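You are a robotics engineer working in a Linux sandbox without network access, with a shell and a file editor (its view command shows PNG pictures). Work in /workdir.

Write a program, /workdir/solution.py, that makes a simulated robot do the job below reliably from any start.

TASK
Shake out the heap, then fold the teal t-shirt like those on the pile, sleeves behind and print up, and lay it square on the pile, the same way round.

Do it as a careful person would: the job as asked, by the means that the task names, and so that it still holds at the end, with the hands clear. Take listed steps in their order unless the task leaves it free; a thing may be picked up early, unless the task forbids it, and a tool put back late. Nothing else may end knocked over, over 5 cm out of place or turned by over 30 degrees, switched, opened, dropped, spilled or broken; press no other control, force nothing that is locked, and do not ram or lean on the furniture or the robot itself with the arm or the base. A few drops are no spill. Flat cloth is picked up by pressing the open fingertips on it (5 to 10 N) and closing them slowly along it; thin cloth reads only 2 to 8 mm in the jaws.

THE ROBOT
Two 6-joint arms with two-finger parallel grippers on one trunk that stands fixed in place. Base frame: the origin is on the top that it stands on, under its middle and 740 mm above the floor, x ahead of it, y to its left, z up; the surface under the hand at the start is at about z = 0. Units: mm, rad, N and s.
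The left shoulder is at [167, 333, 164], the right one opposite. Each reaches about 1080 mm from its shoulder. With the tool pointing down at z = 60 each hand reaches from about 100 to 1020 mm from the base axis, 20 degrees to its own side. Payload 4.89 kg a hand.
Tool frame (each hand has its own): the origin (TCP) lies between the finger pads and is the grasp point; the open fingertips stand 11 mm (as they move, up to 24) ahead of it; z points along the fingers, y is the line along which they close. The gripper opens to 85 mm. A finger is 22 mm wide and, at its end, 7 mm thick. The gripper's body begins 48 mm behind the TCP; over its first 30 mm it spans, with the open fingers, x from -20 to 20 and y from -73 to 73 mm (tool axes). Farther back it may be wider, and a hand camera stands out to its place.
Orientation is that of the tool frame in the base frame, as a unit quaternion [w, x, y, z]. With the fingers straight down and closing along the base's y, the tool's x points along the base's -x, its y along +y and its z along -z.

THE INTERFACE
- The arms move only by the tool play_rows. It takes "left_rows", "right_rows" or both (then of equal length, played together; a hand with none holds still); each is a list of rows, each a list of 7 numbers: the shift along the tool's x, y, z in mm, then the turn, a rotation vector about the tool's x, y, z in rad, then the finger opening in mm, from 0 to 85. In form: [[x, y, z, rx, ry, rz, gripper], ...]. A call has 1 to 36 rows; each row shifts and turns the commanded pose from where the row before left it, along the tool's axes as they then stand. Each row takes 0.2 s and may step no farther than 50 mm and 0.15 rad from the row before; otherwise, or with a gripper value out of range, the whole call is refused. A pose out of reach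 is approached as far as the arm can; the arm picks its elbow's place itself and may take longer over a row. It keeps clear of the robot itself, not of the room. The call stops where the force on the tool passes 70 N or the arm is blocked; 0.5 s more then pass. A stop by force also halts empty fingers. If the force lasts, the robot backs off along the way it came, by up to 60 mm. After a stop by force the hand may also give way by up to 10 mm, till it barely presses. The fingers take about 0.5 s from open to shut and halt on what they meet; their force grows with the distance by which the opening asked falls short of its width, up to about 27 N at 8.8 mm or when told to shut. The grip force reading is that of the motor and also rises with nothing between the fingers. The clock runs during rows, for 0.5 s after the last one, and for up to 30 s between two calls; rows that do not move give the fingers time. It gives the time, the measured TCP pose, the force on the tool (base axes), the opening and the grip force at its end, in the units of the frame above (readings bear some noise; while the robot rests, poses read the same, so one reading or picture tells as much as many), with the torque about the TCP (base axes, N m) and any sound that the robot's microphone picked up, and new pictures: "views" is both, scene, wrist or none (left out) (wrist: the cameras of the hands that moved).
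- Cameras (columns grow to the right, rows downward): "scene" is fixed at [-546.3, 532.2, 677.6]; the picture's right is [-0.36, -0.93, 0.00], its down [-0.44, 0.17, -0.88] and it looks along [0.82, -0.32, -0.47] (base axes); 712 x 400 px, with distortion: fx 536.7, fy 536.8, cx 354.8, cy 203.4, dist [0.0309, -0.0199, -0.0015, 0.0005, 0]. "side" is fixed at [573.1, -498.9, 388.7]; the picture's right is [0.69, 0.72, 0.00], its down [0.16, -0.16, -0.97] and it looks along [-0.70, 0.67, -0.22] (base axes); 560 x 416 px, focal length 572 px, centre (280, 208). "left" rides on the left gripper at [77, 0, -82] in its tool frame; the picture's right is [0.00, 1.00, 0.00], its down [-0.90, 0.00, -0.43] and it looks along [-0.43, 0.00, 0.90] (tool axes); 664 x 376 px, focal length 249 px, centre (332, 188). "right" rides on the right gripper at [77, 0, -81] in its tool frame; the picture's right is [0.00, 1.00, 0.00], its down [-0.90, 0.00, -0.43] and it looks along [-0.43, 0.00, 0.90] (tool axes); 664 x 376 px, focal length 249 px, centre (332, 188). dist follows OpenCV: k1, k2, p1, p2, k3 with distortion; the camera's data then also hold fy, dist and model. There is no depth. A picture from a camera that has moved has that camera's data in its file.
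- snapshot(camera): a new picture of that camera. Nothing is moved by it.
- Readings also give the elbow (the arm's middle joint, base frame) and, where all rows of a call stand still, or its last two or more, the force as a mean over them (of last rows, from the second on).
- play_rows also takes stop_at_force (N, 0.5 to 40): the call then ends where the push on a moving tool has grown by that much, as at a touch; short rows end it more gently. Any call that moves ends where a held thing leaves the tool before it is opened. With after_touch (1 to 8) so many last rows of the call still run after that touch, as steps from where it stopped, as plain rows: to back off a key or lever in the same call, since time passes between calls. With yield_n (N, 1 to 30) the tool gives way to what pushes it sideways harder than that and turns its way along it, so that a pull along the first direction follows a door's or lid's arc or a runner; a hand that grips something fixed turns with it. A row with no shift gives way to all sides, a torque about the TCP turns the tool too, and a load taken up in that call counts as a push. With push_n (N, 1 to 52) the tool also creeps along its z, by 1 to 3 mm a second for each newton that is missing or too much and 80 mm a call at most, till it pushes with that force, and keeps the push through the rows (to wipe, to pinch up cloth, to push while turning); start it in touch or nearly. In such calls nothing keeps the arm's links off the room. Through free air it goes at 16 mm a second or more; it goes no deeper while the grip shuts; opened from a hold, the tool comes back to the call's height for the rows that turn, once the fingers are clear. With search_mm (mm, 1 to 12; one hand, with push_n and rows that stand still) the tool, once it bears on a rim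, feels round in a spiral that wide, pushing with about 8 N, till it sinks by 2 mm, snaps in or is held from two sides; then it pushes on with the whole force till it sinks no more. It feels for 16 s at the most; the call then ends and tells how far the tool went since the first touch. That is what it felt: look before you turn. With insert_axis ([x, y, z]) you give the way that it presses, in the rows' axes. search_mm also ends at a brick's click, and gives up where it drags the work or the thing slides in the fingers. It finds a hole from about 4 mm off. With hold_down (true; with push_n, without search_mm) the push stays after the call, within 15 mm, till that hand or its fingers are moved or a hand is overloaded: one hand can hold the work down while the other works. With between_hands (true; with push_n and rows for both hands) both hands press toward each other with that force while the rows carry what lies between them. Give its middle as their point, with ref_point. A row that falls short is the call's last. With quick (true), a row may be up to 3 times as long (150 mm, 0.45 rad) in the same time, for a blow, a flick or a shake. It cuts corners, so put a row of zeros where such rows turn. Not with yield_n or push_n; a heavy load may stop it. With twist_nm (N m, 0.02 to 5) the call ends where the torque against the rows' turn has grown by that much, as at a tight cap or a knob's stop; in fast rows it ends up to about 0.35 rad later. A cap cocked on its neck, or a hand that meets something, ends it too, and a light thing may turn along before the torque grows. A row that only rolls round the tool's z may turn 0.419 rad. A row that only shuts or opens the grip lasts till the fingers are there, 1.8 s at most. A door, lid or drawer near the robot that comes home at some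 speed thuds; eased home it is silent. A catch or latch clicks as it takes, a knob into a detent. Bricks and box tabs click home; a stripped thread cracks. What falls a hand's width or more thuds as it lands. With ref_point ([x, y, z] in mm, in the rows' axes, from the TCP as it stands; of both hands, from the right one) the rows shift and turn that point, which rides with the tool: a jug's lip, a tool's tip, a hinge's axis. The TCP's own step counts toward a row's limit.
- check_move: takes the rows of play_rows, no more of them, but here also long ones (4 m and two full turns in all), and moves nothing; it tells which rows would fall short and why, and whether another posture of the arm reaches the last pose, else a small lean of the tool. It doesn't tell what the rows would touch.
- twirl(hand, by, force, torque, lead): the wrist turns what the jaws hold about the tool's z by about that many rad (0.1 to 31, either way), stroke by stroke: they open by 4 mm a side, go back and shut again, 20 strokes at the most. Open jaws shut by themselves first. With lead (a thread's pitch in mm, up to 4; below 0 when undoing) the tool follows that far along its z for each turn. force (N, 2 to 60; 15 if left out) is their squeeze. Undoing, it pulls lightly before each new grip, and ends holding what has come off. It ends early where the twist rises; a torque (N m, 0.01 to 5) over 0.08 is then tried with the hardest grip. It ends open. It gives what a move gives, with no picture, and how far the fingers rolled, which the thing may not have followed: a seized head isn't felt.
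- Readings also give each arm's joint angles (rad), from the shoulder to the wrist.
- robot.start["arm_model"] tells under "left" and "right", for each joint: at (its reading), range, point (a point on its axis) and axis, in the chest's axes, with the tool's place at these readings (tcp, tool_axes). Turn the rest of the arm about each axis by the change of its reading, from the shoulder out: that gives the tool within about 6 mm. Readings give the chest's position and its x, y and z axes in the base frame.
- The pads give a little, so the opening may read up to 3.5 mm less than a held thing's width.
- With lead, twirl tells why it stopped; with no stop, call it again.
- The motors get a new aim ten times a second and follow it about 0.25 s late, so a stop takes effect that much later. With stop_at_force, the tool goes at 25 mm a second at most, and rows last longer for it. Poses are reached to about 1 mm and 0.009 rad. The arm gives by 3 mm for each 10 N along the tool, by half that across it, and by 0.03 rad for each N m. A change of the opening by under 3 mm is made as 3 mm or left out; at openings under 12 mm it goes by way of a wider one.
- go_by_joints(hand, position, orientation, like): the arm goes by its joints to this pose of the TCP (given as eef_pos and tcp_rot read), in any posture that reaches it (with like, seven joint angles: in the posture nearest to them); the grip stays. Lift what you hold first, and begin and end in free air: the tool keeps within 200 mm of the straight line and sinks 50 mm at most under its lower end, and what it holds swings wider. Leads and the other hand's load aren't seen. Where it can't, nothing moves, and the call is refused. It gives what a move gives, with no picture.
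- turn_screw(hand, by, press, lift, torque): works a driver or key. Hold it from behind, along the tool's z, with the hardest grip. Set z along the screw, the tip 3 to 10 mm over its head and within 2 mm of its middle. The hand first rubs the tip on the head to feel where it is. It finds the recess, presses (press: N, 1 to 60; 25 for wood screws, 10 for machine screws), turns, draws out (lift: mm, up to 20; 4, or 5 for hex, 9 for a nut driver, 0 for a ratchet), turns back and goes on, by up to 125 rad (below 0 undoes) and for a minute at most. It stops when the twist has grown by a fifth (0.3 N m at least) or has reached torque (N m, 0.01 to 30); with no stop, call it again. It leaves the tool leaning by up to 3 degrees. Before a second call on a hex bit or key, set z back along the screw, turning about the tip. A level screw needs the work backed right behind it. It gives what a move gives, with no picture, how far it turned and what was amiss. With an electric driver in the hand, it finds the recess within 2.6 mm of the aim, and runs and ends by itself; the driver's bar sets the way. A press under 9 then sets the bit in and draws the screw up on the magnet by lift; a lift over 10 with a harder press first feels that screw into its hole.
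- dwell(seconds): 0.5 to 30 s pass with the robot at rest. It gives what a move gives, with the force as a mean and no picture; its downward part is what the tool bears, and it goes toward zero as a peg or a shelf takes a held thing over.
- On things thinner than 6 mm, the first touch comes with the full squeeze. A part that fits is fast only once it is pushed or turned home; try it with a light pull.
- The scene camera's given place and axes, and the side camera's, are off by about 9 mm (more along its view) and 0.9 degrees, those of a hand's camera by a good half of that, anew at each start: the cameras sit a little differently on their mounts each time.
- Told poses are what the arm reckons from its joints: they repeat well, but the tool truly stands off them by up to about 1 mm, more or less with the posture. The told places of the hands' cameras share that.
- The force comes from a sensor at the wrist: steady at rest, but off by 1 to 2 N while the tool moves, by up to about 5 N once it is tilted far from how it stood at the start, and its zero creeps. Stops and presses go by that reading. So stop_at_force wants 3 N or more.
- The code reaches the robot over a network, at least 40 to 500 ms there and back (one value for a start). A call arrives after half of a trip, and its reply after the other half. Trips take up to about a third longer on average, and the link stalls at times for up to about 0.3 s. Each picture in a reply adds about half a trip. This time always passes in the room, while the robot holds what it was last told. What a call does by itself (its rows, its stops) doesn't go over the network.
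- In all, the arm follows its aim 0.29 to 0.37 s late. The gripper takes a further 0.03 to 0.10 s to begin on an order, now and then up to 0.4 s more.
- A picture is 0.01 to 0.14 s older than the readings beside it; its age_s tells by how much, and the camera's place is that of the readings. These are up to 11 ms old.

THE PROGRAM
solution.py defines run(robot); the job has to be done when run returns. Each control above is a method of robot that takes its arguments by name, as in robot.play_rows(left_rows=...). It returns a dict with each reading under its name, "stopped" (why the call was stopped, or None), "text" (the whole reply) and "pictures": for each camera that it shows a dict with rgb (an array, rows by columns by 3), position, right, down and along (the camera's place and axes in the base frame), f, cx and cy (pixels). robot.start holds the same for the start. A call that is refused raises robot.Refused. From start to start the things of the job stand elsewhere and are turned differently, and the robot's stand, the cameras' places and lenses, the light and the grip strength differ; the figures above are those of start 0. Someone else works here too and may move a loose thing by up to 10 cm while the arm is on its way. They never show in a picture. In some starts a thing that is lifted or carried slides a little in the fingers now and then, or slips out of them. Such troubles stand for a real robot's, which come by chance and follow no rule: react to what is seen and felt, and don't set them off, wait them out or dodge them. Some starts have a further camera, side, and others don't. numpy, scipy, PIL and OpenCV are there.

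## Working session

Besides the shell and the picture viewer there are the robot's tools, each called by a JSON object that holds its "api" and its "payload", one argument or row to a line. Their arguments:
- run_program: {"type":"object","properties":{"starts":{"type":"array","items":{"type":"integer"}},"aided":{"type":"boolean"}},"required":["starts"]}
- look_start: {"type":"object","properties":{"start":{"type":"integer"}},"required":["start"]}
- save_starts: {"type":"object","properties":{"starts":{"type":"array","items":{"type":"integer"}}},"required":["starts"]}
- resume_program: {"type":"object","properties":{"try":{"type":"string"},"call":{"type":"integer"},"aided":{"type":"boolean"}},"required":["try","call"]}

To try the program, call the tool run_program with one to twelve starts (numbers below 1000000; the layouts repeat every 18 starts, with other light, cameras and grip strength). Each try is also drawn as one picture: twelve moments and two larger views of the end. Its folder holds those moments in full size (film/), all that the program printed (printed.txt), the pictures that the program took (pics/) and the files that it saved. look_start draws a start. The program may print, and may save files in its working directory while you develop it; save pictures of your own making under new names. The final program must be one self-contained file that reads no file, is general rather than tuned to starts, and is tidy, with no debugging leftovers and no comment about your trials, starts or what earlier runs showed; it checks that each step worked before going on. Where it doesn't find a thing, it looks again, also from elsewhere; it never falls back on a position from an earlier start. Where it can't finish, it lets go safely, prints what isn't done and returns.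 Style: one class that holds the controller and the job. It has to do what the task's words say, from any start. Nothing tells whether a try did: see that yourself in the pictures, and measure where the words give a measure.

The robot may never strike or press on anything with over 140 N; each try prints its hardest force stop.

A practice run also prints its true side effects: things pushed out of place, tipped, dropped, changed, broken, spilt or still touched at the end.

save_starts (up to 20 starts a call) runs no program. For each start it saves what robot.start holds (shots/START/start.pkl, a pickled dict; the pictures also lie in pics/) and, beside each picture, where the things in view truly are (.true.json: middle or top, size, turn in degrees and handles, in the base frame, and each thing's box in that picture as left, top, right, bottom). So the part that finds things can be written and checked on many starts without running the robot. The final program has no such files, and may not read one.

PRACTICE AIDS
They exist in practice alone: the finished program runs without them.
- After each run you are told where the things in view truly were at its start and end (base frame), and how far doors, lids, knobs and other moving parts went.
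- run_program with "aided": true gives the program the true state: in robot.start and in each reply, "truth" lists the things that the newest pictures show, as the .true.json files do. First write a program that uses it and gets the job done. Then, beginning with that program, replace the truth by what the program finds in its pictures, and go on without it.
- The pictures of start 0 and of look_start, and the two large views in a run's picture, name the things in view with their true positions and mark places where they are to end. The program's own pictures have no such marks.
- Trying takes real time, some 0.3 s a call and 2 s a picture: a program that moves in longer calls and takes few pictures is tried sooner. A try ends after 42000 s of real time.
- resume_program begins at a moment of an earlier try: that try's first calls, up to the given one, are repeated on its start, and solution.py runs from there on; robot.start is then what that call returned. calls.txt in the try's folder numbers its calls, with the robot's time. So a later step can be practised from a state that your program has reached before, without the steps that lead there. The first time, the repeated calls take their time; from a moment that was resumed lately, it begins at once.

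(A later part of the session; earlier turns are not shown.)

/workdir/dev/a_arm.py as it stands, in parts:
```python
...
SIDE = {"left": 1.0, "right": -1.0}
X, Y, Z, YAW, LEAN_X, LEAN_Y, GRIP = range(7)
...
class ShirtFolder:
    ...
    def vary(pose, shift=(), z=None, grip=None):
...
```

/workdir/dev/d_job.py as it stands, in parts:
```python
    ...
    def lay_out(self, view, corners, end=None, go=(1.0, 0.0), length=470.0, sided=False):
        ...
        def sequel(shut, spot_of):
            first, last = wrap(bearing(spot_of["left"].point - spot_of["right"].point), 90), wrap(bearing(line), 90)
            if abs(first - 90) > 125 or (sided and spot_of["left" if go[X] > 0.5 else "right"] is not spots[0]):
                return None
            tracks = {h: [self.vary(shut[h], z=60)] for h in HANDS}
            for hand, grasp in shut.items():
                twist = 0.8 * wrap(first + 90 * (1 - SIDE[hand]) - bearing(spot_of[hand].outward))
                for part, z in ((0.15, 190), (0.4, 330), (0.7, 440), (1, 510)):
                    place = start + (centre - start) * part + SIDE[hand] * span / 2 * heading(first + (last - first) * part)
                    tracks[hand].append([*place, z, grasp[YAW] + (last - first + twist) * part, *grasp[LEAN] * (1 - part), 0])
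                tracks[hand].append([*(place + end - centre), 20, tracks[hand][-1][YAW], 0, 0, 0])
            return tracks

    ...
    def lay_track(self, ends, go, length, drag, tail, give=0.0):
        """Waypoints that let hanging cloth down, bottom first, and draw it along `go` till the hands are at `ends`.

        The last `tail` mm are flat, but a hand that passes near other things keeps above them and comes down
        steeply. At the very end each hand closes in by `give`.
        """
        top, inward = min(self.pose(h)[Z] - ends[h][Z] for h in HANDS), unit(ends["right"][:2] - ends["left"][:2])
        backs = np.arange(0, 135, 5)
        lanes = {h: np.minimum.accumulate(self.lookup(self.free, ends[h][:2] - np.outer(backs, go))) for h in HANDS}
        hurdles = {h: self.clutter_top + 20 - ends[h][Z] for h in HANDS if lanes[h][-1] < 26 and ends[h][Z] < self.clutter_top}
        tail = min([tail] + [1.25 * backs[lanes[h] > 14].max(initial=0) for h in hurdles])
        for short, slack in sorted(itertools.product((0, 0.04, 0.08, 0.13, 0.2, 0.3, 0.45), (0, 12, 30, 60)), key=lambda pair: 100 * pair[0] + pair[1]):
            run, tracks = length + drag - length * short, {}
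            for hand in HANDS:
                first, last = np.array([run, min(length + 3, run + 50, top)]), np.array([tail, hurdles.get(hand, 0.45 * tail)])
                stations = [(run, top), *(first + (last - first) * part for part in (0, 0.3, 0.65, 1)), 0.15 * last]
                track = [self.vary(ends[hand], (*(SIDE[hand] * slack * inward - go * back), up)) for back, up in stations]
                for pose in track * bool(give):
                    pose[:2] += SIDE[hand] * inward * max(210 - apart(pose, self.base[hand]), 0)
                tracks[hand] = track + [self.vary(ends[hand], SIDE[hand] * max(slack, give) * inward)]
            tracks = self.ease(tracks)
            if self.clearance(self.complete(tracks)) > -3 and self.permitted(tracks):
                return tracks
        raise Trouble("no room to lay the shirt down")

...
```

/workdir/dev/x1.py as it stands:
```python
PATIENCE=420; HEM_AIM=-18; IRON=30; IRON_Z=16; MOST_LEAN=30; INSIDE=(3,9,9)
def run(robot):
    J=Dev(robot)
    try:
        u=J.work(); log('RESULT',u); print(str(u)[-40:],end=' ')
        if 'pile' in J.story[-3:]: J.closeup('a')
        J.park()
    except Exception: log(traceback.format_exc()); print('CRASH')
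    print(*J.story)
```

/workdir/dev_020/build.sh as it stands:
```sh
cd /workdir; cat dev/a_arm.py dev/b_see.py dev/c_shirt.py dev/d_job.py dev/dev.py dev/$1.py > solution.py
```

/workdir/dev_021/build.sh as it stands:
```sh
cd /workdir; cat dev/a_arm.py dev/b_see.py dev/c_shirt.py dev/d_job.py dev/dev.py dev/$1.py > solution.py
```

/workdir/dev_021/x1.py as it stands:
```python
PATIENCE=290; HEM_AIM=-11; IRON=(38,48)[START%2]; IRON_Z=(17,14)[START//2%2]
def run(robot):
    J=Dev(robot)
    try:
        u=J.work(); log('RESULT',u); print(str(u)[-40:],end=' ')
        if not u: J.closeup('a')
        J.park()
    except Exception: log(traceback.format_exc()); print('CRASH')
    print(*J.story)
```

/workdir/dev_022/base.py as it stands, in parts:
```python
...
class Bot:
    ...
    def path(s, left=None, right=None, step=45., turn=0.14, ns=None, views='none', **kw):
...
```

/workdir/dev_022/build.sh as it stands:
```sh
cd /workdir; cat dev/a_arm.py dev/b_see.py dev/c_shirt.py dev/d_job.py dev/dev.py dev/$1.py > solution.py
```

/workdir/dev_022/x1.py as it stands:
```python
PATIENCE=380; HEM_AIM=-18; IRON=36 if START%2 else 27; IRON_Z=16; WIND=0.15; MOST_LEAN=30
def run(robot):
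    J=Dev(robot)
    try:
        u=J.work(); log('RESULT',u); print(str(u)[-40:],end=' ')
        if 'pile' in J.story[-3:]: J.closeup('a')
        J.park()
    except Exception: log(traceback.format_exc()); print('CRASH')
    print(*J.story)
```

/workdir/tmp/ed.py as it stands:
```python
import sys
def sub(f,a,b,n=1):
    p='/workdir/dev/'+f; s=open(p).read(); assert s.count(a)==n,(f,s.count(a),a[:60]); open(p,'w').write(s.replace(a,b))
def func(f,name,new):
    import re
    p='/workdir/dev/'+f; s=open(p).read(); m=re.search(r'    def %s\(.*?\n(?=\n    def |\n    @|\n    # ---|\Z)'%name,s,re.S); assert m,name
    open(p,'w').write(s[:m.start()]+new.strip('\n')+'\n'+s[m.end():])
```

```bash
cd /workdir && python3 - <<'E'
import sys; sys.path.insert(0,'tmp')
from ed import *
sub('d_job.py',"tracks[hand].append([*(place + end - centre), 20, tracks[hand][-1][YAW], 0, 0, 0])","tracks[hand].append([*(place + end - centre), self.clutter_top + 20, tracks[hand][-1][YAW], 0, 0, 0])")
E
sh dev/build.sh x1; cat tmp/dry2.py; time python3 tmp/dry3.py kafbp 0,3
```

```text
import sys,os,runpy,pickle,time,json,glob
import numpy as np, cv2
from types import SimpleNamespace as NS
os.makedirs('/workdir/tmp/start1',exist_ok=True); os.chdir('/workdir/tmp/start1'); sys.path.insert(0,'/workdir/dev')
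import fake
open('log.txt','w').close()
src=open('/workdir/solution.py').read()
G={'__name__':'sol'}; exec(compile(src,'solution.py','exec'),G); globals().update({k:v for k,v in G.items() if k not in('__name__','time','os','glob')})
PILES={7:(259,-248,-73),0:(381,-218,-70),1:(270,-270,-92),2:(429,-318,-101),3:(323,-231,-117),4:(344,-334,-94),5:(372,-346,-90),6:(315,-322,-94),8:(334,-367,-95),9:(309,-350,-80),10:(298,-344,-114),11:(290,-273,-90),13:(312,-374,-88),14:(246,-202,-119),15:(449,-352,-74),16:(313,-284,-81),17:(265,-257,-80)}
TUBS={7:(411,600,-5),0:(311,527,12),1:(329,591,-1),2:(394,498,-7),3:(334,581,0),4:(364,486,-1),5:(337,472,9),6:(416,493,9),10:(417,449,10),11:(409,612,0),14:(324,590,10),15:(394,482,23),17:(401,588,-17)}
TEMPL=np.vstack([OUTLINE,OUTLINE[::-1]*[1,-1]])
def poly(J,pts):
    return cv2.fillPoly(np.zeros(GRID_X.shape,np.uint8),[J.index(pts)[:,::-1].astype(np.int32)],1)>0
def mkview(J,top,ang,uv=TEMPL,ink=False):
    d=heading(ang); pts=np.array(top)+uv@np.array([d,across(d)]); m=poly(J,pts)
    k=poly(J,np.array(top)+np.array([(110,-60),(110,60),(225,60),(225,-60)])@np.array([d,across(d)])) if ink else m&False
    c=np.dstack([0.15+0.8*k,0.5+0*k,0.5+0*k]); return J.describe(m,c)
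TUBS.update({8:(391,487,1),9:(397,485,-2),12:(409,533,-12),13:(381,520,-4),16:(362,497,14)})
LAY=pickle.load(open('/workdir/tmp/layouts.pkl','rb'))
def setup(s,grow=3):
    r=fake.Fake(s); J=Dev(r); J.pile=LAY[s]['pile']; J.wall=LAY[s]['wall']
    tx,ty,ta=TUBS[s]; tub=J.filled(J.box(NS(centre=np.array([tx,ty]),axis=heading(ta),length=288,width=218),grow))
    J.clutter=np.maximum.accumulate(tub|(GRID_Y>600),axis=1); J.clutter[:100]|=J.clutter[100]; J.clutter_top=62
    J.choose_site(); return r,J
def step(J,r,name,f):
    t=time.process_time(); t0=r.t; J.ran=0; J.info=''
    J.play({h:[J.vary(J.pose(h),z=max(J.pose(h)[2],160),grip=85)] for h in HANDS},check=False)
    try: J.photograph0({h:(450,J.middle+140*SIDE[h],490,0,-9,0) for h in HANDS})
    except Trouble as e: print('  [look]',e,end='')
    try: res=f(); msg='ok'
    except Trouble as e: msg='FAIL '+str(e); res=None
    print(f' {name}:{(J.info if msg=="ok" else msg) if res is not False else "NO"}'+(f'[{J.ran}]' if J.ran else '')+(f'({time.process_time()-t:.0f}s)' if time.process_time()-t>4 else ''),end='',flush=True); return res
_p=Dev.pinch; _r=Dev.release
def pinch(J,plan,*a,**k):
    J.info=' '+''.join(h[0] for h in plan.grasps)+'/'.join('%d'%np.linalg.norm(g[LEAN]) for g in plan.grasps.values()); _p(J,plan,*a,**k)
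def release(J,w,*a,**k):
    J.info+='>'+'/'.join('%d'%np.linalg.norm(J.pose(h)[LEAN]) for h in HANDS); _r(J,w,*a,**k)
_s=Dev.smooth_off
def smooth_off(J,go):
    f=lambda:' '+'|'.join('%d,%d,%d'%(wrap(p[YAW]-bearing(go)-90*SIDE[h]),p[LEAN]@go,p[LEAN]@across(go)) for h,p in J.poses().items())
    J.info+=' L%d'%J.L+f(); _s(J,go); J.info+=f()+' r%d'%J.room(J.poses()).min()
Dev.smooth_off=smooth_off
Dev.pinch=pinch; Dev.release=release
def photograph0(self,goals):
    goals = self.ease({h: [[*goals[h], 85.0] if h in goals else self.rest(h)] for h in HANDS})
    self.travel({h: goals[h][0] for h in HANDS})
Dev.photograph0=photograph0

STRIP=np.array([(13,0),(0,56),(22,99),(482,95),(482,-95),(22,-99),(0,-56)],float); HALFV=STRIP.copy(); HALFV[3:5,0]=244
def side_at_site(J,v,sh,side,up=False):
    cuff,corner=(J.corner_near(v,J.landmark(sh,k,side),60) for k in (CUFF,HEM))
    ends_on=-side if up else side
    a,b=(J.landmark(J.site,k,ends_on) for k in (CUFF,HEM)); go=ends_on*across(unit(b-a)); end=(a+b)/2-12*go
    return J.lay_out(v,[cuff,corner][::ends_on],end,go,515,taut=False,sided=True)
def suite(J,r,what):
    a=bearing(J.site.down); sh=J.site; v=mkview(J,sh.top,a)
    if 's' in what:
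        for side in (1,-1): step(J,r,'lay%+d'%side,lambda:side_at_site(J,v,sh,side))
    if 'u' in what:
        for side in (1,-1): step(J,r,'flip%+d'%side,lambda:side_at_site(J,v,sh,side,True))
    if 't' in what:
        t=NS(top=np.array([min(J.wall-65,680)+125,J.middle]),down=heading(180)); vt=mkview(J,t.top,180,np.vstack([OUTLINE[4:],OUTLINE[:3:-1]*[1,-1]]))
        for up in (0,1):
            for side in (1,-1): step(J,r,'T%d%+d'%(up,side),lambda:side_at_site(J,vt,t,side,up))
    if 'f' in what:
        for side in (1,-1): step(J,r,'fold%+d'%side,lambda:J.fold_side(v,sh,side))
    if 'b' in what: step(J,r,'half',lambda:J.fold_half(mkview(J,sh.top,a,STRIP),sh))
    if 'p' in what:
        step(J,r,'pile',lambda:J.put_on_pile(mkview(J,sh.top,a,HALFV),sh))
if __name__=='__main__':
  for s in map(int,sys.argv[2].split(',')) if len(sys.argv)>2 else sorted(PILES):
    r,J=setup(s)
    if len(sys.argv)>3: x,y,a=eval(sys.argv[3]); J.site=NS(top=np.array([x,y],float),down=heading(a))
    print('\ns',s,'site',J.site.top,round(bearing(J.site.down)),'mid',J.middle,end=''); suite(J,r,sys.argv[1])
  print()

s 0 site [170. 144.] -6 free 3 5 AK: rl0/0 w60 t0 z82,82>4/13 go174[376] unfold: lr0/0>19/17 AF: lr0/0 w0 t70 z82,82>0/0 go0[417] unfold: rl0/0>4/3 >site: rl0/0 w60 t0 z82,82>4/10 go174[376] fold+1: lr0/6>19/19 fold-1: rl24/0>18/17 half: lr0/0>12/12 pile: lr0/0 w0 t45 z101,101 L-10 0,-10,0|0,-10,0 0,0,0|0,0,0 r28[218]
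s 3 site [130. 260.] -30 free 23 162 AK: rl0/0 w0 t70 z43,82>0/0 go150[376] unfold: lr0/0>18/3 AF: lr0/0 w0 t70 z82,43>0/0 go0[416] unfold: rl0/0>4/7 >site: rl0/0 w0 t70 z43,82>0/0 go150[376] fold+1: lr22/0>19/19 fold-1: rl0/0>19/22 half: lr0/0>24/16 pile: lr0/0 w0 t45 z99,99 L-20 0,-19,0|0,-18,3 0,0,0|0,0,3 r30[217]
real	0m15.908s
user	0m15.467s
sys	0m0.611s
```

```bash
cd /workdir && python3 - <<'E'
import sys; sys.path.insert(0,'tmp')
from ed import *
sub('d_job.py',"""                tracks[hand] = track + [self.vary(ends[hand], SIDE[hand] * max(slack, give) * inward)]
""","""                tracks[hand] = track + [self.vary(ends[hand], SIDE[hand] * max(slack, give) * inward)]
                for pose in tracks[hand][-2:] * (hand in hurdles):
                    pose[:2] += SIDE[hand] * inward * np.clip(24 - slack - lanes[hand][0], 0, 25)
""")
E
sh dev/build.sh x1; time python3 tmp/dry3.py k 0,1,2,3,4,5,6,7,8,9,10,11,12,13,14,15,16,17
```

```text
s 0 site [170. 144.] -6 free 3 5 AK: rl0/0 w24 t0 z82,82>10/13 go174[376] unfold: lr0/0>10/17
s 1 site [186. 188.] -14 free 47 53 AK: rl0/0 w0 t70 z43,82>0/0 go166[391] unfold: lr0/0>3/18
s 2 site [138. 132.] -18 free 31 165 AK: rl0/0 w0 t70 z43,82>0/0 go162[405] unfold: lr0/0>13/8
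s 3 site [130. 260.] -30 free 23 162 AK: rl0/0 w0 t70 z43,82>0/0 go150[376] unfold: lr0/0>18/3
s 4 site [218.  72.] 0 free 23 19 AK: rl0/0 w0 t70 z82,82>2/2 go-180[405] unfold: lr0/0>19/18
s 5 site [226.  60.] 0 free 19 21 AK: rl0/0 w0 t70 z82,82>3/3 go-180[391] unfold: lr0/0>19/19
s 6 site [178. 172.] -30 free 23 97 AK: rl0/0 w0 t70 z43,82>0/0 go150[376] unfold: lr0/0>6/16
s 7 site [170. 256.] -28 free 39 122 AK: rl0/0 w0 t70 z43,82>0/0 go152[391] unfold: lr0/0>11/11
s 8 site [218.  56.] 0 free 39 40 AK: rl0/0 w0 t70 z43,43>0/0 go-180[405] unfold: lr0/0>19/19
s 9 site [194.  72.] 0 free 25 34 AK: rl0/0 w0 t70 z82,82>4/2 go-180[405] unfold: lr0/0>21/20
s 10 site [170. 136.] -32 free 23 104 AK: rl0/0 w0 t69 z43,82>0/0 go148[391] unfold: lr0/0>11/9
s 11 site [186. 188.] -14 free 69 57 AK: rl0/0 w0 t70 z43,82>0/0 go166[391] unfold: lr0/0>4/16
s 12 site [202. 104.] -6 free 61 39 AK: rl0/0 w0 t69 z43,82>0/0 go174[391] unfold: lr0/0>19/20
s 13 site [218.  56.] 0 free 75 41 AK: rl0/0 w0 t70 z43,43>0/0 go-180[405] unfold: lr0/0>19/19
s 14 site [178. 296.] -32 free 23 75 AK: rl0/0 w0 t56 z37,82>0/0 go148[376] unfold: lr0/0>19/15
s 15 site [186.  84.] -14 free 18 96 AK: rl0/0 w0 t70 z43,82>2/1 go166[391] unfold: lr0/0>10/21
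s 16 site [178. 140.] -20 free 21 36 AK: rl0/0 w0 t31 z26,82>2/4 go160[391] unfold: lr0/0>9/11
s 17 site [170. 228.] -22 free 32 91 AK: rl0/0 w0 t69 z43,82>0/0 go158[391] unfold: lr0/0>6/9
real	0m22.781s
user	0m21.480s
sys	0m1.506s
```

```bash
cd /workdir && sed -i 's/PATIENCE=420/PATIENCE=520/' dev/x1.py && sh dev/build.sh x1 && python3 -c "import ast;ast.parse(open('solution.py').read())" && rm -rf dev_023 && cp -r dev dev_023
```

```text
(no output)
```

{"api": "run_program", "payload": {
  "starts": [72,74,75,76,77,79,82,84,86,87,88,89],
  "aided": true
}}

```text
start 72: the program ran to its end; ended at 453 s after 232 calls; force stops 0; side effects: none; picture: runs/023_start72/film.png
truly, at the start (base frame, mm): teal t-shirt middle [126.0, 90.0, 35.0], its own corners (two of the hem, then the upper outer ends) [[207.0, 85.0, 2.0], [131.0, 67.0, 1.0], [109.0, 188.0, 1.0], [187.0, 17.0, 3.0]], the middle of its top edge [35.0, 143.0, 2.0], 17% lying open; boxed spool middle [440.0, 900.0, 315.0], turned 0.0 degrees; washing tub middle [311.0, 527.0, 30.0], turned 12.0 degrees; boxed spool middle [610.0, 903.0, 315.0], turned 0.0 degrees; folded teal t-shirt middle [381.0, -218.0, 52.0], turned -70.0 degrees; folded teal t-shirt middle [392.0, -216.0, 31.0], turned -69.0 degrees; folded teal t-shirt middle [385.0, -210.0, 10.0], turned -72.0 degrees
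truly, at the end (base frame, mm): teal t-shirt middle [383.0, -219.0, 75.0], its own corners (two of the hem, then the upper outer ends) [[471.0, -111.0, 65.0], [512.0, -236.0, 65.0], [404.0, -185.0, 75.0], [434.0, -236.0, 81.0]], the middle of its top edge [492.0, -177.0, 63.0], 28% lying open; folded teal t-shirt middle [381.0, -218.0, 52.0], turned -70.0 degrees; folded teal t-shirt middle [392.0, -216.0, 31.0], turned -69.0 degrees; washing tub middle [311.0, 527.0, 30.0], turned 12.0 degrees; folded teal t-shirt middle [385.0, -210.0, 10.0], turned -72.0 degrees
T: the fingers hold no clot|None shake open diag cuffs unfold cuffs unfold diag cuffs unfold cuffs ! unfold fold fold half pile

start 74: the program ran to its end; ended at 590 s after 307 calls; force stops 0; side effects: none; picture: runs/023_start74/film.png
truly, at the start (base frame, mm): teal t-shirt middle [194.0, 60.0, 35.0], its own corners (two of the hem, then the upper outer ends) [[113.0, 65.0, 2.0], [189.0, 83.0, 1.0], [211.0, -38.0, 1.0], [133.0, 133.0, 3.0]], the middle of its top edge [285.0, 7.0, 2.0], 17% lying open; washing tub middle [394.0, 498.0, 30.0], turned -7.0 degrees; folded teal t-shirt middle [429.0, -318.0, 52.0], turned -101.0 degrees; folded teal t-shirt middle [438.0, -329.0, 31.0], turned -99.0 degrees; folded teal t-shirt middle [433.0, -323.0, 10.0], turned -102.0 degrees; boxed spool middle [660.0, 852.0, 315.0], turned 0.0 degrees; boxed spool middle [490.0, 850.0, 315.0], turned 0.0 degrees
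truly, at the end (base frame, mm): teal t-shirt middle [431.0, -321.0, 75.0], its own corners (two of the hem, then the upper outer ends) [[559.0, -284.0, 63.0], [539.0, -411.0, 62.0], [476.0, -283.0, 75.0], [464.0, -360.0, 79.0]], the middle of its top edge [544.0, -342.0, 66.0], 27% lying open; folded teal t-shirt middle [429.0, -318.0, 52.0], turned -101.0 degrees; folded teal t-shirt middle [438.0, -329.0, 31.0], turned -99.0 degrees; washing tub middle [394.0, 498.0, 30.0], turned -7.0 degrees; folded teal t-shirt middle [433.0, -323.0, 10.0], turned -102.0 degrees; boxed spool middle [490.0, 850.0, 315.0], turned 0.0 degrees; boxed spool middle [405.0, 857.0, 315.0], turned 0.0 degrees; boxed spool middle [320.0, 853.0, 315.0], turned 0.0 degrees
T: the fingers hold no clot|None shake open cuffs diag cuffs unfold cuffs unfold tug cuffs unfold cuffs unfold tug cuffs ! unfold cuffs unfold fold fold half pile

start 75: the program ran to its end; ended at 540 s after 378 calls; force stops 0; side effects: none; picture: runs/023_start75/film.png
truly, at the start (base frame, mm): teal t-shirt middle [144.0, 160.0, 35.0], its own corners (two of the hem, then the upper outer ends) [[63.0, 165.0, 2.0], [139.0, 183.0, 1.0], [161.0, 62.0, 1.0], [83.0, 233.0, 3.0]], the middle of its top edge [235.0, 107.0, 2.0], 17% lying open; washing tub middle [334.0, 581.0, 30.0], turned 0.0 degrees; folded teal t-shirt middle [323.0, -231.0, 52.0], turned -117.0 degrees; boxed spool middle [355.0, 957.0, 315.0], turned 0.0 degrees; folded teal t-shirt middle [330.0, -234.0, 31.0], turned -116.0 degrees; boxed spool middle [270.0, 954.0, 315.0], turned 0.0 degrees; folded teal t-shirt middle [327.0, -226.0, 10.0], turned -119.0 degrees
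truly, at the end (base frame, mm): teal t-shirt middle [462.0, 50.0, 6.0], its own corners (two of the hem, then the upper outer ends) [[227.0, 225.0, 5.0], [232.0, -104.0, 23.0], [580.0, -224.0, 1.0], [568.0, 307.0, 1.0]], the middle of its top edge [510.0, 39.0, 2.0], 76% lying open; folded teal t-shirt middle [323.0, -231.0, 52.0], turned -117.0 degrees; folded teal t-shirt middle [330.0, -234.0, 31.0], turned -116.0 degrees; washing tub middle [334.0, 581.0, 30.0], turned 0.0 degrees; folded teal t-shirt middle [327.0, -226.0, 10.0], turned -119.0 degrees
T: stopped in row 4 (left h|T: the fingers hold no clot|T: the shirt could not be s|pile (the shirt could not be spread out) ! shake open open open cuffs cuffs ! unfold cuffs cuffs cuffs cuffs diag diag cuffs unfold cuffs cuffs cuffs cuffs !

start 76: the program ran to its end; ended at 521 s after 260 calls; force stops 0; side effects: none; picture: runs/023_start76/film.png
truly, at the start (base frame, mm): teal t-shirt middle [176.0, 40.0, 35.0], its own corners (two of the hem, then the upper outer ends) [[257.0, 35.0, 2.0], [181.0, 17.0, 1.0], [159.0, 138.0, 1.0], [237.0, -33.0, 3.0]], the middle of its top edge [85.0, 93.0, 2.0], 17% lying open; folded teal t-shirt middle [344.0, -334.0, 52.0], turned -94.0 degrees; washing tub middle [364.0, 486.0, 30.0], turned -1.0 degrees; folded teal t-shirt middle [353.0, -338.0, 31.0], turned -93.0 degrees; folded teal t-shirt middle [347.0, -335.0, 10.0], turned -96.0 degrees
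truly, at the end (base frame, mm): teal t-shirt middle [334.0, -338.0, 76.0], its own corners (two of the hem, then the upper outer ends) [[446.0, -288.0, 70.0], [433.0, -385.0, 72.0], [379.0, -314.0, 67.0], [386.0, -375.0, 80.0]], the middle of its top edge [452.0, -363.0, 64.0], 27% lying open; folded teal t-shirt middle [344.0, -334.0, 52.0], turned -94.0 degrees; folded teal t-shirt middle [353.0, -338.0, 31.0], turned -93.0 degrees; washing tub middle [364.0, 486.0, 30.0], turned -1.0 degrees; folded teal t-shirt middle [347.0, -335.0, 10.0], turned -96.0 degrees; boxed spool middle [490.0, 850.0, 315.0], turned 0.0 degrees; boxed spool middle [405.0, 858.0, 315.0], turned 0.0 degrees; boxed spool middle [320.0, 854.0, 315.0], turned 0.0 degrees
None shake open diag cuffs unfold cuffs unfold tug cuffs unfold cuffs unfold tug cuffs unfold cuffs unfold fold fold half pile

start 77: the program ran to its end; ended at 269 s after 150 calls; force stops 0; side effects: none; picture: runs/023_start77/film.png
truly, at the start (base frame, mm): teal t-shirt middle [176.0, 40.0, 35.0], its own corners (two of the hem, then the upper outer ends) [[257.0, 35.0, 2.0], [181.0, 17.0, 1.0], [159.0, 138.0, 1.0], [237.0, -33.0, 3.0]], the middle of its top edge [85.0, 93.0, 2.0], 17% lying open; washing tub middle [337.0, 472.0, 30.0], turned 9.0 degrees
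truly, at the end (base frame, mm): teal t-shirt middle [370.0, -353.0, 75.0], its own corners (two of the hem, then the upper outer ends) [[470.0, -283.0, 73.0], [476.0, -418.0, 65.0], [408.0, -326.0, 75.0], [398.0, -381.0, 76.0]], the middle of its top edge [495.0, -349.0, 59.0], 28% lying open; folded teal t-shirt middle [372.0, -346.0, 52.0], turned -90.0 degrees; folded teal t-shirt middle [384.0, -346.0, 31.0], turned -89.0 degrees; folded teal t-shirt middle [375.0, -343.0, 10.0], turned -91.0 degrees; washing tub middle [337.0, 472.0, 30.0], turned 9.0 degrees; boxed spool middle [490.0, 850.0, 315.0], turned 0.0 degrees; boxed spool middle [405.0, 857.0, 315.0], turned 0.0 degrees; boxed spool middle [320.0, 853.0, 315.0], turned 0.0 degrees
None shake open diag cuffs unfold cuffs unfold fold fold half pile

start 79: the program ran to its end; ended at 339 s after 176 calls; force stops 0; side effects: none; picture: runs/023_start79/film.png
truly, at the start (base frame, mm): teal t-shirt middle [176.0, 140.0, 35.0], its own corners (two of the hem, then the upper outer ends) [[257.0, 135.0, 2.0], [181.0, 117.0, 1.0], [160.0, 238.0, 1.0], [237.0, 67.0, 3.0]], the middle of its top edge [85.0, 193.0, 2.0], 17% lying open; washing tub middle [411.0, 600.0, 30.0], turned -5.0 degrees; folded teal t-shirt middle [259.0, -248.0, 52.0], turned -73.0 degrees; folded teal t-shirt middle [271.0, -243.0, 31.0], turned -72.0 degrees; folded teal t-shirt middle [264.0, -238.0, 10.0], turned -75.0 degrees
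truly, at the end (base frame, mm): teal t-shirt middle [249.0, -251.0, 75.0], its own corners (two of the hem, then the upper outer ends) [[332.0, -133.0, 74.0], [361.0, -291.0, 89.0], [272.0, -196.0, 68.0], [292.0, -272.0, 79.0]], the middle of its top edge [362.0, -224.0, 65.0], 29% lying open; folded teal t-shirt middle [259.0, -248.0, 52.0], turned -73.0 degrees; folded teal t-shirt middle [271.0, -243.0, 31.0], turned -72.0 degrees; washing tub middle [411.0, 600.0, 30.0], turned -5.0 degrees; folded teal t-shirt middle [264.0, -238.0, 10.0], turned -75.0 degrees
T: the fingers hold no clot|None shake open ! open open cuffs cuffs unfold fold fold half pile

start 82: the program ran to its end; ended at 380 s after 220 calls; force stops 0; side effects: none; picture: runs/023_start82/film.png
truly, at the start (base frame, mm): teal t-shirt middle [176.0, -10.0, 35.0], its own corners (two of the hem, then the upper outer ends) [[257.0, -15.0, 2.0], [181.0, -33.0, 1.0], [159.0, 88.0, 1.0], [237.0, -83.0, 3.0]], the middle of its top edge [85.0, 43.0, 2.0], 17% lying open; washing tub middle [417.0, 449.0, 30.0], turned 10.0 degrees; folded teal t-shirt middle [298.0, -344.0, 52.0], turned -114.0 degrees; folded teal t-shirt middle [305.0, -349.0, 31.0], turned -113.0 degrees; folded teal t-shirt middle [302.0, -339.0, 10.0], turned -115.0 degrees
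truly, at the end (base frame, mm): teal t-shirt middle [291.0, -348.0, 75.0], its own corners (two of the hem, then the upper outer ends) [[424.0, -348.0, 71.0], [359.0, -467.0, 67.0], [341.0, -320.0, 78.0], [308.0, -374.0, 80.0]], the middle of its top edge [385.0, -413.0, 64.0], 27% lying open; folded teal t-shirt middle [298.0, -344.0, 52.0], turned -114.0 degrees; boxed spool middle [490.0, 800.0, 315.0], turned 0.0 degrees; boxed spool middle [405.0, 807.0, 315.0], turned 0.0 degrees; boxed spool middle [320.0, 803.0, 315.0], turned 0.0 degrees; washing tub middle [417.0, 449.0, 30.0], turned 10.0 degrees; folded teal t-shirt middle [305.0, -349.0, 31.0], turned -113.0 degrees; folded teal t-shirt middle [302.0, -339.0, 10.0], turned -115.0 degrees; boxed spool middle [235.0, 804.0, 315.0], turned 0.0 degrees; boxed spool middle [660.0, 802.0, 315.0], turned 0.0 degrees
None shake open cuffs diag cuffs unfold cuffs cuffs unfold cuffs unfold fold fold half pile

start 84: the program ran to its end; ended at 308 s after 163 calls; force stops 0; side effects: none; picture: runs/023_start84/film.png
truly, at the start (base frame, mm): teal t-shirt middle [194.0, 110.0, 35.0], its own corners (two of the hem, then the upper outer ends) [[113.0, 115.0, 2.0], [189.0, 133.0, 1.0], [211.0, 12.0, 1.0], [133.0, 183.0, 3.0]], the middle of its top edge [285.0, 57.0, 2.0], 17% lying open; washing tub middle [409.0, 533.0, 30.0], turned -12.0 degrees; folded teal t-shirt middle [374.0, -331.0, 52.0], turned -91.0 degrees
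truly, at the end (base frame, mm): teal t-shirt middle [375.0, -336.0, 74.0], its own corners (two of the hem, then the upper outer ends) [[485.0, -282.0, 73.0], [478.0, -409.0, 69.0], [419.0, -303.0, 70.0], [413.0, -374.0, 73.0]], the middle of its top edge [497.0, -335.0, 59.0], 28% lying open; folded teal t-shirt middle [375.0, -333.0, 52.0], turned -93.0 degrees; folded teal t-shirt middle [384.0, -333.0, 31.0], turned -90.0 degrees; folded teal t-shirt middle [377.0, -329.0, 10.0], turned -92.0 degrees; washing tub middle [409.0, 533.0, 30.0], turned -12.0 degrees
T: the fingers hold no clot|None shake ! open diag cuffs unfold cuffs unfold fold fold half pile

start 86: the program ran to its end; ended at 538 s after 310 calls; force stops 0; side effects: none; picture: runs/023_start86/film.png
truly, at the start (base frame, mm): teal t-shirt middle [194.0, 160.0, 35.0], its own corners (two of the hem, then the upper outer ends) [[113.0, 165.0, 2.0], [189.0, 183.0, 1.0], [211.0, 62.0, 1.0], [133.0, 233.0, 3.0]], the middle of its top edge [285.0, 107.0, 2.0], 17% lying open; washing tub middle [324.0, 590.0, 30.0], turned 10.0 degrees; boxed spool middle [490.0, 950.0, 315.0], turned 0.0 degrees; boxed spool middle [405.0, 957.0, 315.0], turned 0.0 degrees; boxed spool middle [320.0, 953.0, 315.0], turned 0.0 degrees; boxed spool middle [235.0, 954.0, 315.0], turned 0.0 degrees; folded teal t-shirt middle [246.0, -202.0, 52.0], turned -119.0 degrees; boxed spool middle [660.0, 952.0, 315.0], turned 0.0 degrees; folded teal t-shirt middle [253.0, -205.0, 31.0], turned -118.0 degrees; folded teal t-shirt middle [250.0, -197.0, 10.0], turned -121.0 degrees; boxed spool middle [150.0, 946.0, 315.0], turned 0.0 degrees
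truly, at the end (base frame, mm): teal t-shirt middle [466.0, 177.0, 6.0], its own corners (two of the hem, then the upper outer ends) [[685.0, 366.0, 2.0], [702.0, 28.0, 2.0], [359.0, -100.0, 22.0], [348.0, 423.0, 12.0]], the middle of its top edge [455.0, 159.0, 18.0], 71% lying open; folded teal t-shirt middle [246.0, -202.0, 52.0], turned -119.0 degrees; washing tub middle [324.0, 590.0, 30.0], turned 10.0 degrees; folded teal t-shirt middle [253.0, -205.0, 31.0], turned -118.0 degrees
T: the fingers hold no clot|T: a fold has come out aske|T: stopped in row 10 (left |T: the shirt could not be s|pile (the shirt could not be spread out) shake open ! open cuffs diag cuffs unfold cuffs unfold diag open cuffs unfold fold ! open cuffs unfold cuffs unfold tug cuffs ! cuffs !

start 87: the program ran to its end; ended at 482 s after 244 calls; force stops 0; side effects: none; picture: runs/023_start87/film.png
truly, at the start (base frame, mm): teal t-shirt middle [194.0, 60.0, 35.0], its own corners (two of the hem, then the upper outer ends) [[113.0, 65.0, 2.0], [189.0, 83.0, 1.0], [211.0, -38.0, 1.0], [133.0, 133.0, 3.0]], the middle of its top edge [285.0, 7.0, 2.0], 17% lying open; washing tub middle [394.0, 482.0, 30.0], turned 23.0 degrees; folded teal t-shirt middle [449.0, -352.0, 52.0], turned -74.0 degrees; folded teal t-shirt middle [461.0, -347.0, 31.0], turned -73.0 degrees; boxed spool middle [490.0, 850.0, 315.0], turned 0.0 degrees
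truly, at the end (base frame, mm): teal t-shirt middle [450.0, -355.0, 76.0], its own corners (two of the hem, then the upper outer ends) [[524.0, -254.0, 67.0], [591.0, -389.0, 63.0], [481.0, -305.0, 72.0], [493.0, -364.0, 80.0]], the middle of its top edge [556.0, -313.0, 64.0], 28% lying open; folded teal t-shirt middle [449.0, -352.0, 52.0], turned -74.0 degrees; folded teal t-shirt middle [461.0, -347.0, 31.0], turned -73.0 degrees; washing tub middle [394.0, 482.0, 30.0], turned 23.0 degrees; folded teal t-shirt middle [454.0, -342.0, 10.0], turned -75.0 degrees; boxed spool middle [490.0, 850.0, 315.0], turned 0.0 degrees; boxed spool middle [405.0, 857.0, 315.0], turned 0.0 degrees; boxed spool middle [320.0, 853.0, 315.0], turned 0.0 degrees
T: the fingers hold no clot|None shake open open open diag open diag cuffs diag cuffs ! unfold cuffs unfold fold fold half pile

start 88: the program ran to its end; ended at 306 s after 166 calls; force stops 0; side effects: none; picture: runs/023_start88/film.png
truly, at the start (base frame, mm): teal t-shirt middle [194.0, 60.0, 35.0], its own corners (two of the hem, then the upper outer ends) [[113.0, 65.0, 2.0], [189.0, 83.0, 1.0], [211.0, -38.0, 1.0], [133.0, 133.0, 3.0]], the middle of its top edge [285.0, 7.0, 2.0], 17% lying open; washing tub middle [362.0, 497.0, 30.0], turned 14.0 degrees; folded teal t-shirt middle [313.0, -284.0, 52.0], turned -81.0 degrees; folded teal t-shirt middle [325.0, -279.0, 31.0], turned -80.0 degrees; folded teal t-shirt middle [319.0, -274.0, 10.0], turned -82.0 degrees
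truly, at the end (base frame, mm): teal t-shirt middle [310.0, -289.0, 74.0], its own corners (two of the hem, then the upper outer ends) [[407.0, -189.0, 71.0], [425.0, -358.0, 69.0], [359.0, -261.0, 67.0], [354.0, -316.0, 74.0]], the middle of its top edge [427.0, -264.0, 65.0], 29% lying open; folded teal t-shirt middle [313.0, -284.0, 52.0], turned -81.0 degrees; folded teal t-shirt middle [325.0, -279.0, 31.0], turned -80.0 degrees; washing tub middle [362.0, 497.0, 30.0], turned 14.0 degrees; folded teal t-shirt middle [319.0, -274.0, 10.0], turned -82.0 degrees; boxed spool middle [490.0, 850.0, 315.0], turned 0.0 degrees; boxed spool middle [405.0, 857.0, 315.0], turned 0.0 degrees; boxed spool middle [320.0, 853.0, 315.0], turned 0.0 degrees
None shake open open open cuffs unfold cuffs unfold fold fold half pile

start 89: the program ran to its end; ended at 298 s after 183 calls; force stops 0; side effects: none; picture: runs/023_start89/film.png
truly, at the start (base frame, mm): teal t-shirt middle [194.0, 160.0, 35.0], its own corners (two of the hem, then the upper outer ends) [[113.0, 165.0, 2.0], [189.0, 183.0, 1.0], [211.0, 62.0, 1.0], [133.0, 233.0, 3.0]], the middle of its top edge [285.0, 107.0, 2.0], 17% lying open; washing tub middle [402.0, 587.0, 30.0], turned -17.0 degrees; boxed spool middle [490.0, 950.0, 315.0], turned 0.0 degrees; boxed spool middle [660.0, 952.0, 315.0], turned 0.0 degrees; boxed spool middle [320.0, 953.0, 315.0], turned 0.0 degrees; boxed spool middle [235.0, 954.0, 315.0], turned 0.0 degrees; folded teal t-shirt middle [265.0, -257.0, 52.0], turned -80.0 degrees
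truly, at the end (base frame, mm): teal t-shirt middle [263.0, -258.0, 75.0], its own corners (two of the hem, then the upper outer ends) [[352.0, -176.0, 71.0], [385.0, -308.0, 72.0], [299.0, -217.0, 74.0], [310.0, -286.0, 84.0]], the middle of its top edge [381.0, -249.0, 64.0], 28% lying open; folded teal t-shirt middle [265.0, -257.0, 52.0], turned -80.0 degrees; folded teal t-shirt middle [277.0, -252.0, 31.0], turned -79.0 degrees; washing tub middle [402.0, 587.0, 30.0], turned -17.0 degrees; folded teal t-shirt middle [270.0, -247.0, 10.0], turned -82.0 degrees
None shake open cuffs cuffs unfold cuffs unfold cuffs unfold fold fold half pile
```

```bash
cd /workdir && for s in 72 74 76 77 79 82 84 87 88 89; do echo "== $s"; grep -E '^(LEAN|placing|END|block|pile)' runs/023_start$s/log.txt | tail -5 | cut -c1-260; done; cat dev/ends.py; python3 dev/ends.py 023
```

```text
== 72
block 233.0 206.0 1.0 [[-21.5, 41.5], [-10.8, -52.8], [147.9, 12.6], [104.5, -35.6]] [3.7, 3.5] 36.0
pile [383.2, -218.7] 19.9 228.2 200.6 60.7 wall 730.0 site [186.0, 156.0] -8.0 middle 111.3
LEAN -10
placing rise 24.7 printed 1.12 fill 0.99 growth [-2.9, 13.6] shift [6.2, 0.6] mark [13.4, -10.6] turn 0.8
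END a top 96.0 corners [[-107.6, -102.9], [106.0, -100.3], [105.6, 110.4], [-110.5, 98.0]] [70.0, 62.0, 65.0, 87.0] hem [[119.1, 71.4], [115.2, -60.1]] neck [116.5, 2.2] 63.0
== 74
block 238.4 200.4 1.0 [[-15.5, 36.6], [-17.4, -38.6], [100.1, 52.2], [94.7, -16.9]] [7.7, 0.7] 37.0
pile [430.1, -320.7] -9.5 228.8 200.7 60.6 wall 780.0 site [162.0, 148.0] -22.0 middle 49.3
LEAN -15
placing rise 24.7 printed 1.16 fill 0.99 growth [-3.8, 4.7] shift [7.5, -0.3] mark [15.5, -9.3] turn -0.7
END a top 98.0 corners [[108.0, -100.9], [103.9, 106.2], [-104.7, 98.8], [-109.8, -95.7]] [60.0, 68.0, 81.0, 83.0] hem [[121.2, 57.4], [122.3, -71.2]] neck [115.9, -2.3] 66.0
== 76
block 236.4 206.3 1.0 [[-11.8, 30.5], [-16.2, -40.5], [93.3, 19.4], [84.7, -31.6]] [9.5, -9.3] 38.0
pile [344.2, -336.2] -3.4 230.4 201.6 58.2 wall 780.0 site [210.0, 80.0] -2.0 middle 35.8
LEAN 30
placing rise 26.4 printed 0.89 fill 0.99 growth [6.2, 2.5] shift [-4.5, -5.0] mark [15.8, -18.2] turn 0.1
END a top 101.0 corners [[97.7, -113.3], [87.1, 99.5], [-107.0, 96.1], [-117.9, -93.9]] [60.0, 81.0, 77.0, 85.0] hem [[98.8, 54.1], [91.5, -43.5]] neck [109.2, -20.5] 64.0
== 77
block 235.1 201.9 1.0 [[-10.7, 44.9], [-2.2, -38.7], [94.6, 42.3], [104.6, -14.8]] [6.8, 5.9] 35.0
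pile [374.4, -348.9] 1.3 231.1 202.5 59.9 wall 784.0 site [210.0, 80.0] -6.0 middle 27.1
LEAN 25
placing rise 23.2 printed 1.06 fill 0.99 growth [10.7, 4.8] shift [0.8, -4.2] mark [22.6, -16.5] turn 1.7
END a top 97.0 corners [[-110.6, -95.6], [121.5, -94.8], [102.7, 93.7], [-112.4, 91.5]] [77.0, 75.0, 67.0, 84.0] hem [[97.0, 63.8], [100.0, -71.3]] neck [120.5, -2.7] 59.0
== 79
block 235.2 207.1 1.0 [[-14.2, 36.2], [-19.3, -52.3], [93.2, 56.1], [98.9, -20.4]] [9.9, -5.4] 37.0
pile [261.1, -249.6] 18.4 229.3 202.1 61.3 wall 780.0 site [178.0, 192.0] -22.0 middle 104.4
LEAN 30
placing rise 22.0 printed 1.07 fill 0.96 growth [1.0, 18.4] shift [-3.1, 3.5] mark [7.5, -18.7] turn 0.9
END a top 96.0 corners [[-116.3, -101.8], [89.3, -101.8], [89.9, 121.4], [-120.4, 91.4]] [73.0, 82.0, 59.0, 88.0] hem [[104.1, 88.2], [81.7, -70.8]] neck [103.8, -7.6] 65.0
== 82
block 233.6 205.2 1.0 [[-3.8, 31.4], [-11.2, -36.8], [99.4, 43.5], [123.7, -9.5]] [14.9, -18.0] 38.0
pile [298.0, -346.7] -23.4 230.4 202.2 59.2 wall 780.0 site [170.0, 136.0] -32.0 middle 51.3
LEAN 30
placing rise 23.7 printed 1.03 fill 0.95 growth [-4.8, 6.8] shift [0.9, -4.3] mark [20.2, -22.1] turn -3.8
END a top 97.0 corners [[103.7, -103.7], [103.0, 94.3], [-106.3, 99.6], [-118.0, -95.0]] [81.0, 79.0, 79.0, 87.0] hem [[116.2, 48.8], [103.7, -86.3]] neck [106.2, -26.4] 64.0
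== 84
block 235.9 205.6 1.0 [[1.7, 40.3], [2.8, -32.7], [99.9, 35.6], [109.8, -30.1]] [10.2, 4.7] 38.0
pile [376.8, -335.1] -2.4 229.2 201.7 59.4 wall 780.0 site [202.0, 104.0] -6.0 middle 36.9
LEAN 15
placing rise 25.2 printed 1.07 fill 0.96 growth [7.9, 8.6] shift [4.3, -0.8] mark [26.6, 0.4] turn 2.4
END a top 93.0 corners [[113.7, -103.2], [114.1, 99.0], [-105.1, 100.7], [-110.7, -97.7]] [74.0, 73.0, 82.0, 81.0] hem [[105.9, 57.6], [104.3, -69.6]] neck [120.1, 5.2] 59.0
== 87
block 235.9 204.5 1.0 [[-10.7, 37.0], [-14.9, -39.6], [91.0, 49.4], [113.7, -28.6]] [11.1, 1.7] 40.0
pile [450.5, -353.5] 18.4 229.5 201.5 57.6 wall 782.0 site [186.0, 84.0] -14.0 middle 40.5
LEAN 0
placing rise 22.7 printed 1.13 fill 0.97 growth [-6.5, 17.8] shift [3.9, -0.4] mark [16.0, -11.0] turn 2.4
END a top 100.0 corners [[-105.6, -103.4], [112.9, -105.6], [101.2, 99.6], [-111.0, 101.8]] [82.0, 82.0, 69.0, 83.0] hem [[101.2, 71.2], [122.1, -78.1]] neck [112.9, 5.1] 64.0
== 88
block 233.2 214.4 1.0 [[-10.7, 36.6], [-0.1, -41.4], [88.7, 34.5], [105.1, -36.1]] [13.5, 10.1] 38.0
pile [313.9, -285.4] 9.9 229.2 202.8 58.3 wall 780.0 site [178.0, 144.0] -20.0 middle 70.6
LEAN 30
placing rise 23.4 printed 1.05 fill 0.98 growth [10.5, 24.0] shift [-3.0, -3.1] mark [22.2, -6.9] turn 2.1
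END a top 96.0 corners [[-118.0, -100.7], [105.6, -116.5], [95.8, 117.7], [-110.3, 99.9]] [76.0, 74.0, 57.0, 77.0] hem [[108.3, 78.9], [96.9, -90.6]] neck [115.1, 1.6] 65.0
== 89
block 231.3 208.1 1.0 [[5.0, 38.4], [-4.6, -37.3], [106.6, 51.6], [96.2, -34.4]] [16.9, -12.1] 39.0
pile [267.8, -258.0] 9.5 228.1 200.0 60.8 wall 782.0 site [178.0, 180.0] -22.0 middle 90.0
LEAN 30
placing rise 23.0 printed 1.05 fill 1.00 growth [6.3, 13.8] shift [-0.2, 1.4] mark [23.6, -8.4] turn -0.4
END a top 95.0 corners [[-114.6, -98.5], [110.8, -102.6], [101.1, 106.8], [-109.0, 105.4]] [85.0, 78.0, 69.0, 86.0] hem [[96.5, 67.1], [107.4, -68.6]] neck [113.1, -9.7] 64.0
"""usage: ends.py 021:12,13 ... ; plan views (z=78) of the last 'end' dump in the pile's frame + left camera's oblique view"""
import sys,glob,pickle,numpy as np,cv2
sys.path.insert(0,'/workdir/dev'); import looks
ims=[]
for a in sys.argv[1:]:
    r,_,ss=a.partition(':')
    for dd in ([f'/workdir/runs/{r}_start{s}' for s in ss.split(',')] if ss else sorted(glob.glob(f'/workdir/runs/{r}_start*'),key=lambda d:int(d.split('start')[1]))):
        for f in sorted(glob.glob(dd+'/look*.pkl'))[::-1]:
            d=pickle.load(open(f,'rb'))
            if d['label']!='end': continue
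            p=d['self']['pile']; c=d['pics'][-1]; res=0.8; g=np.arange(150,-150,-res); U,V=np.meshgrid(g,g,indexing='ij'); ac=np.array([-p.axis[1],p.axis[0]])
            P=np.dstack([p.centre+U[...,None]*p.axis+V[...,None]*ac,74+0*U]); D=P-c['position']; dep=D@c['along']
            im=cv2.remap(c['rgb'],(c['cx']+c['f']*(D@c['right'])/dep-.5).astype('f4'),(c['cy']+c['f']*(D@c['down'])/dep-.5).astype('f4'),cv2.INTER_CUBIC)
            im=(255*(im/np.percentile(im,97)*0.85).clip(0,1)**0.7).astype(np.uint8); px=lambda u,v:(int((150-v)/res),int((150-u)/res))
            cv2.rectangle(im,px(122,107.5),px(-122,-107.5),(255,255,0),1)
            for t in d.get('truth') or []:
                if t['name']=='teal t-shirt':
                    for i,q in enumerate(t['own_corners']+[t['neck']]): q=np.array(q[:2])-p.centre; cv2.circle(im,px(q@p.axis,q@ac),3,(255,0,0) if i<2 else (0,0,255),1)
            cv2.putText(im,dd.split('/')[-1],(2,12),0,0.45,(0,0,0),1); ims.append(im); break
looks.montage(ims,4 if len(ims)>6 else 3,'/workdir/tmp/m.png')
```

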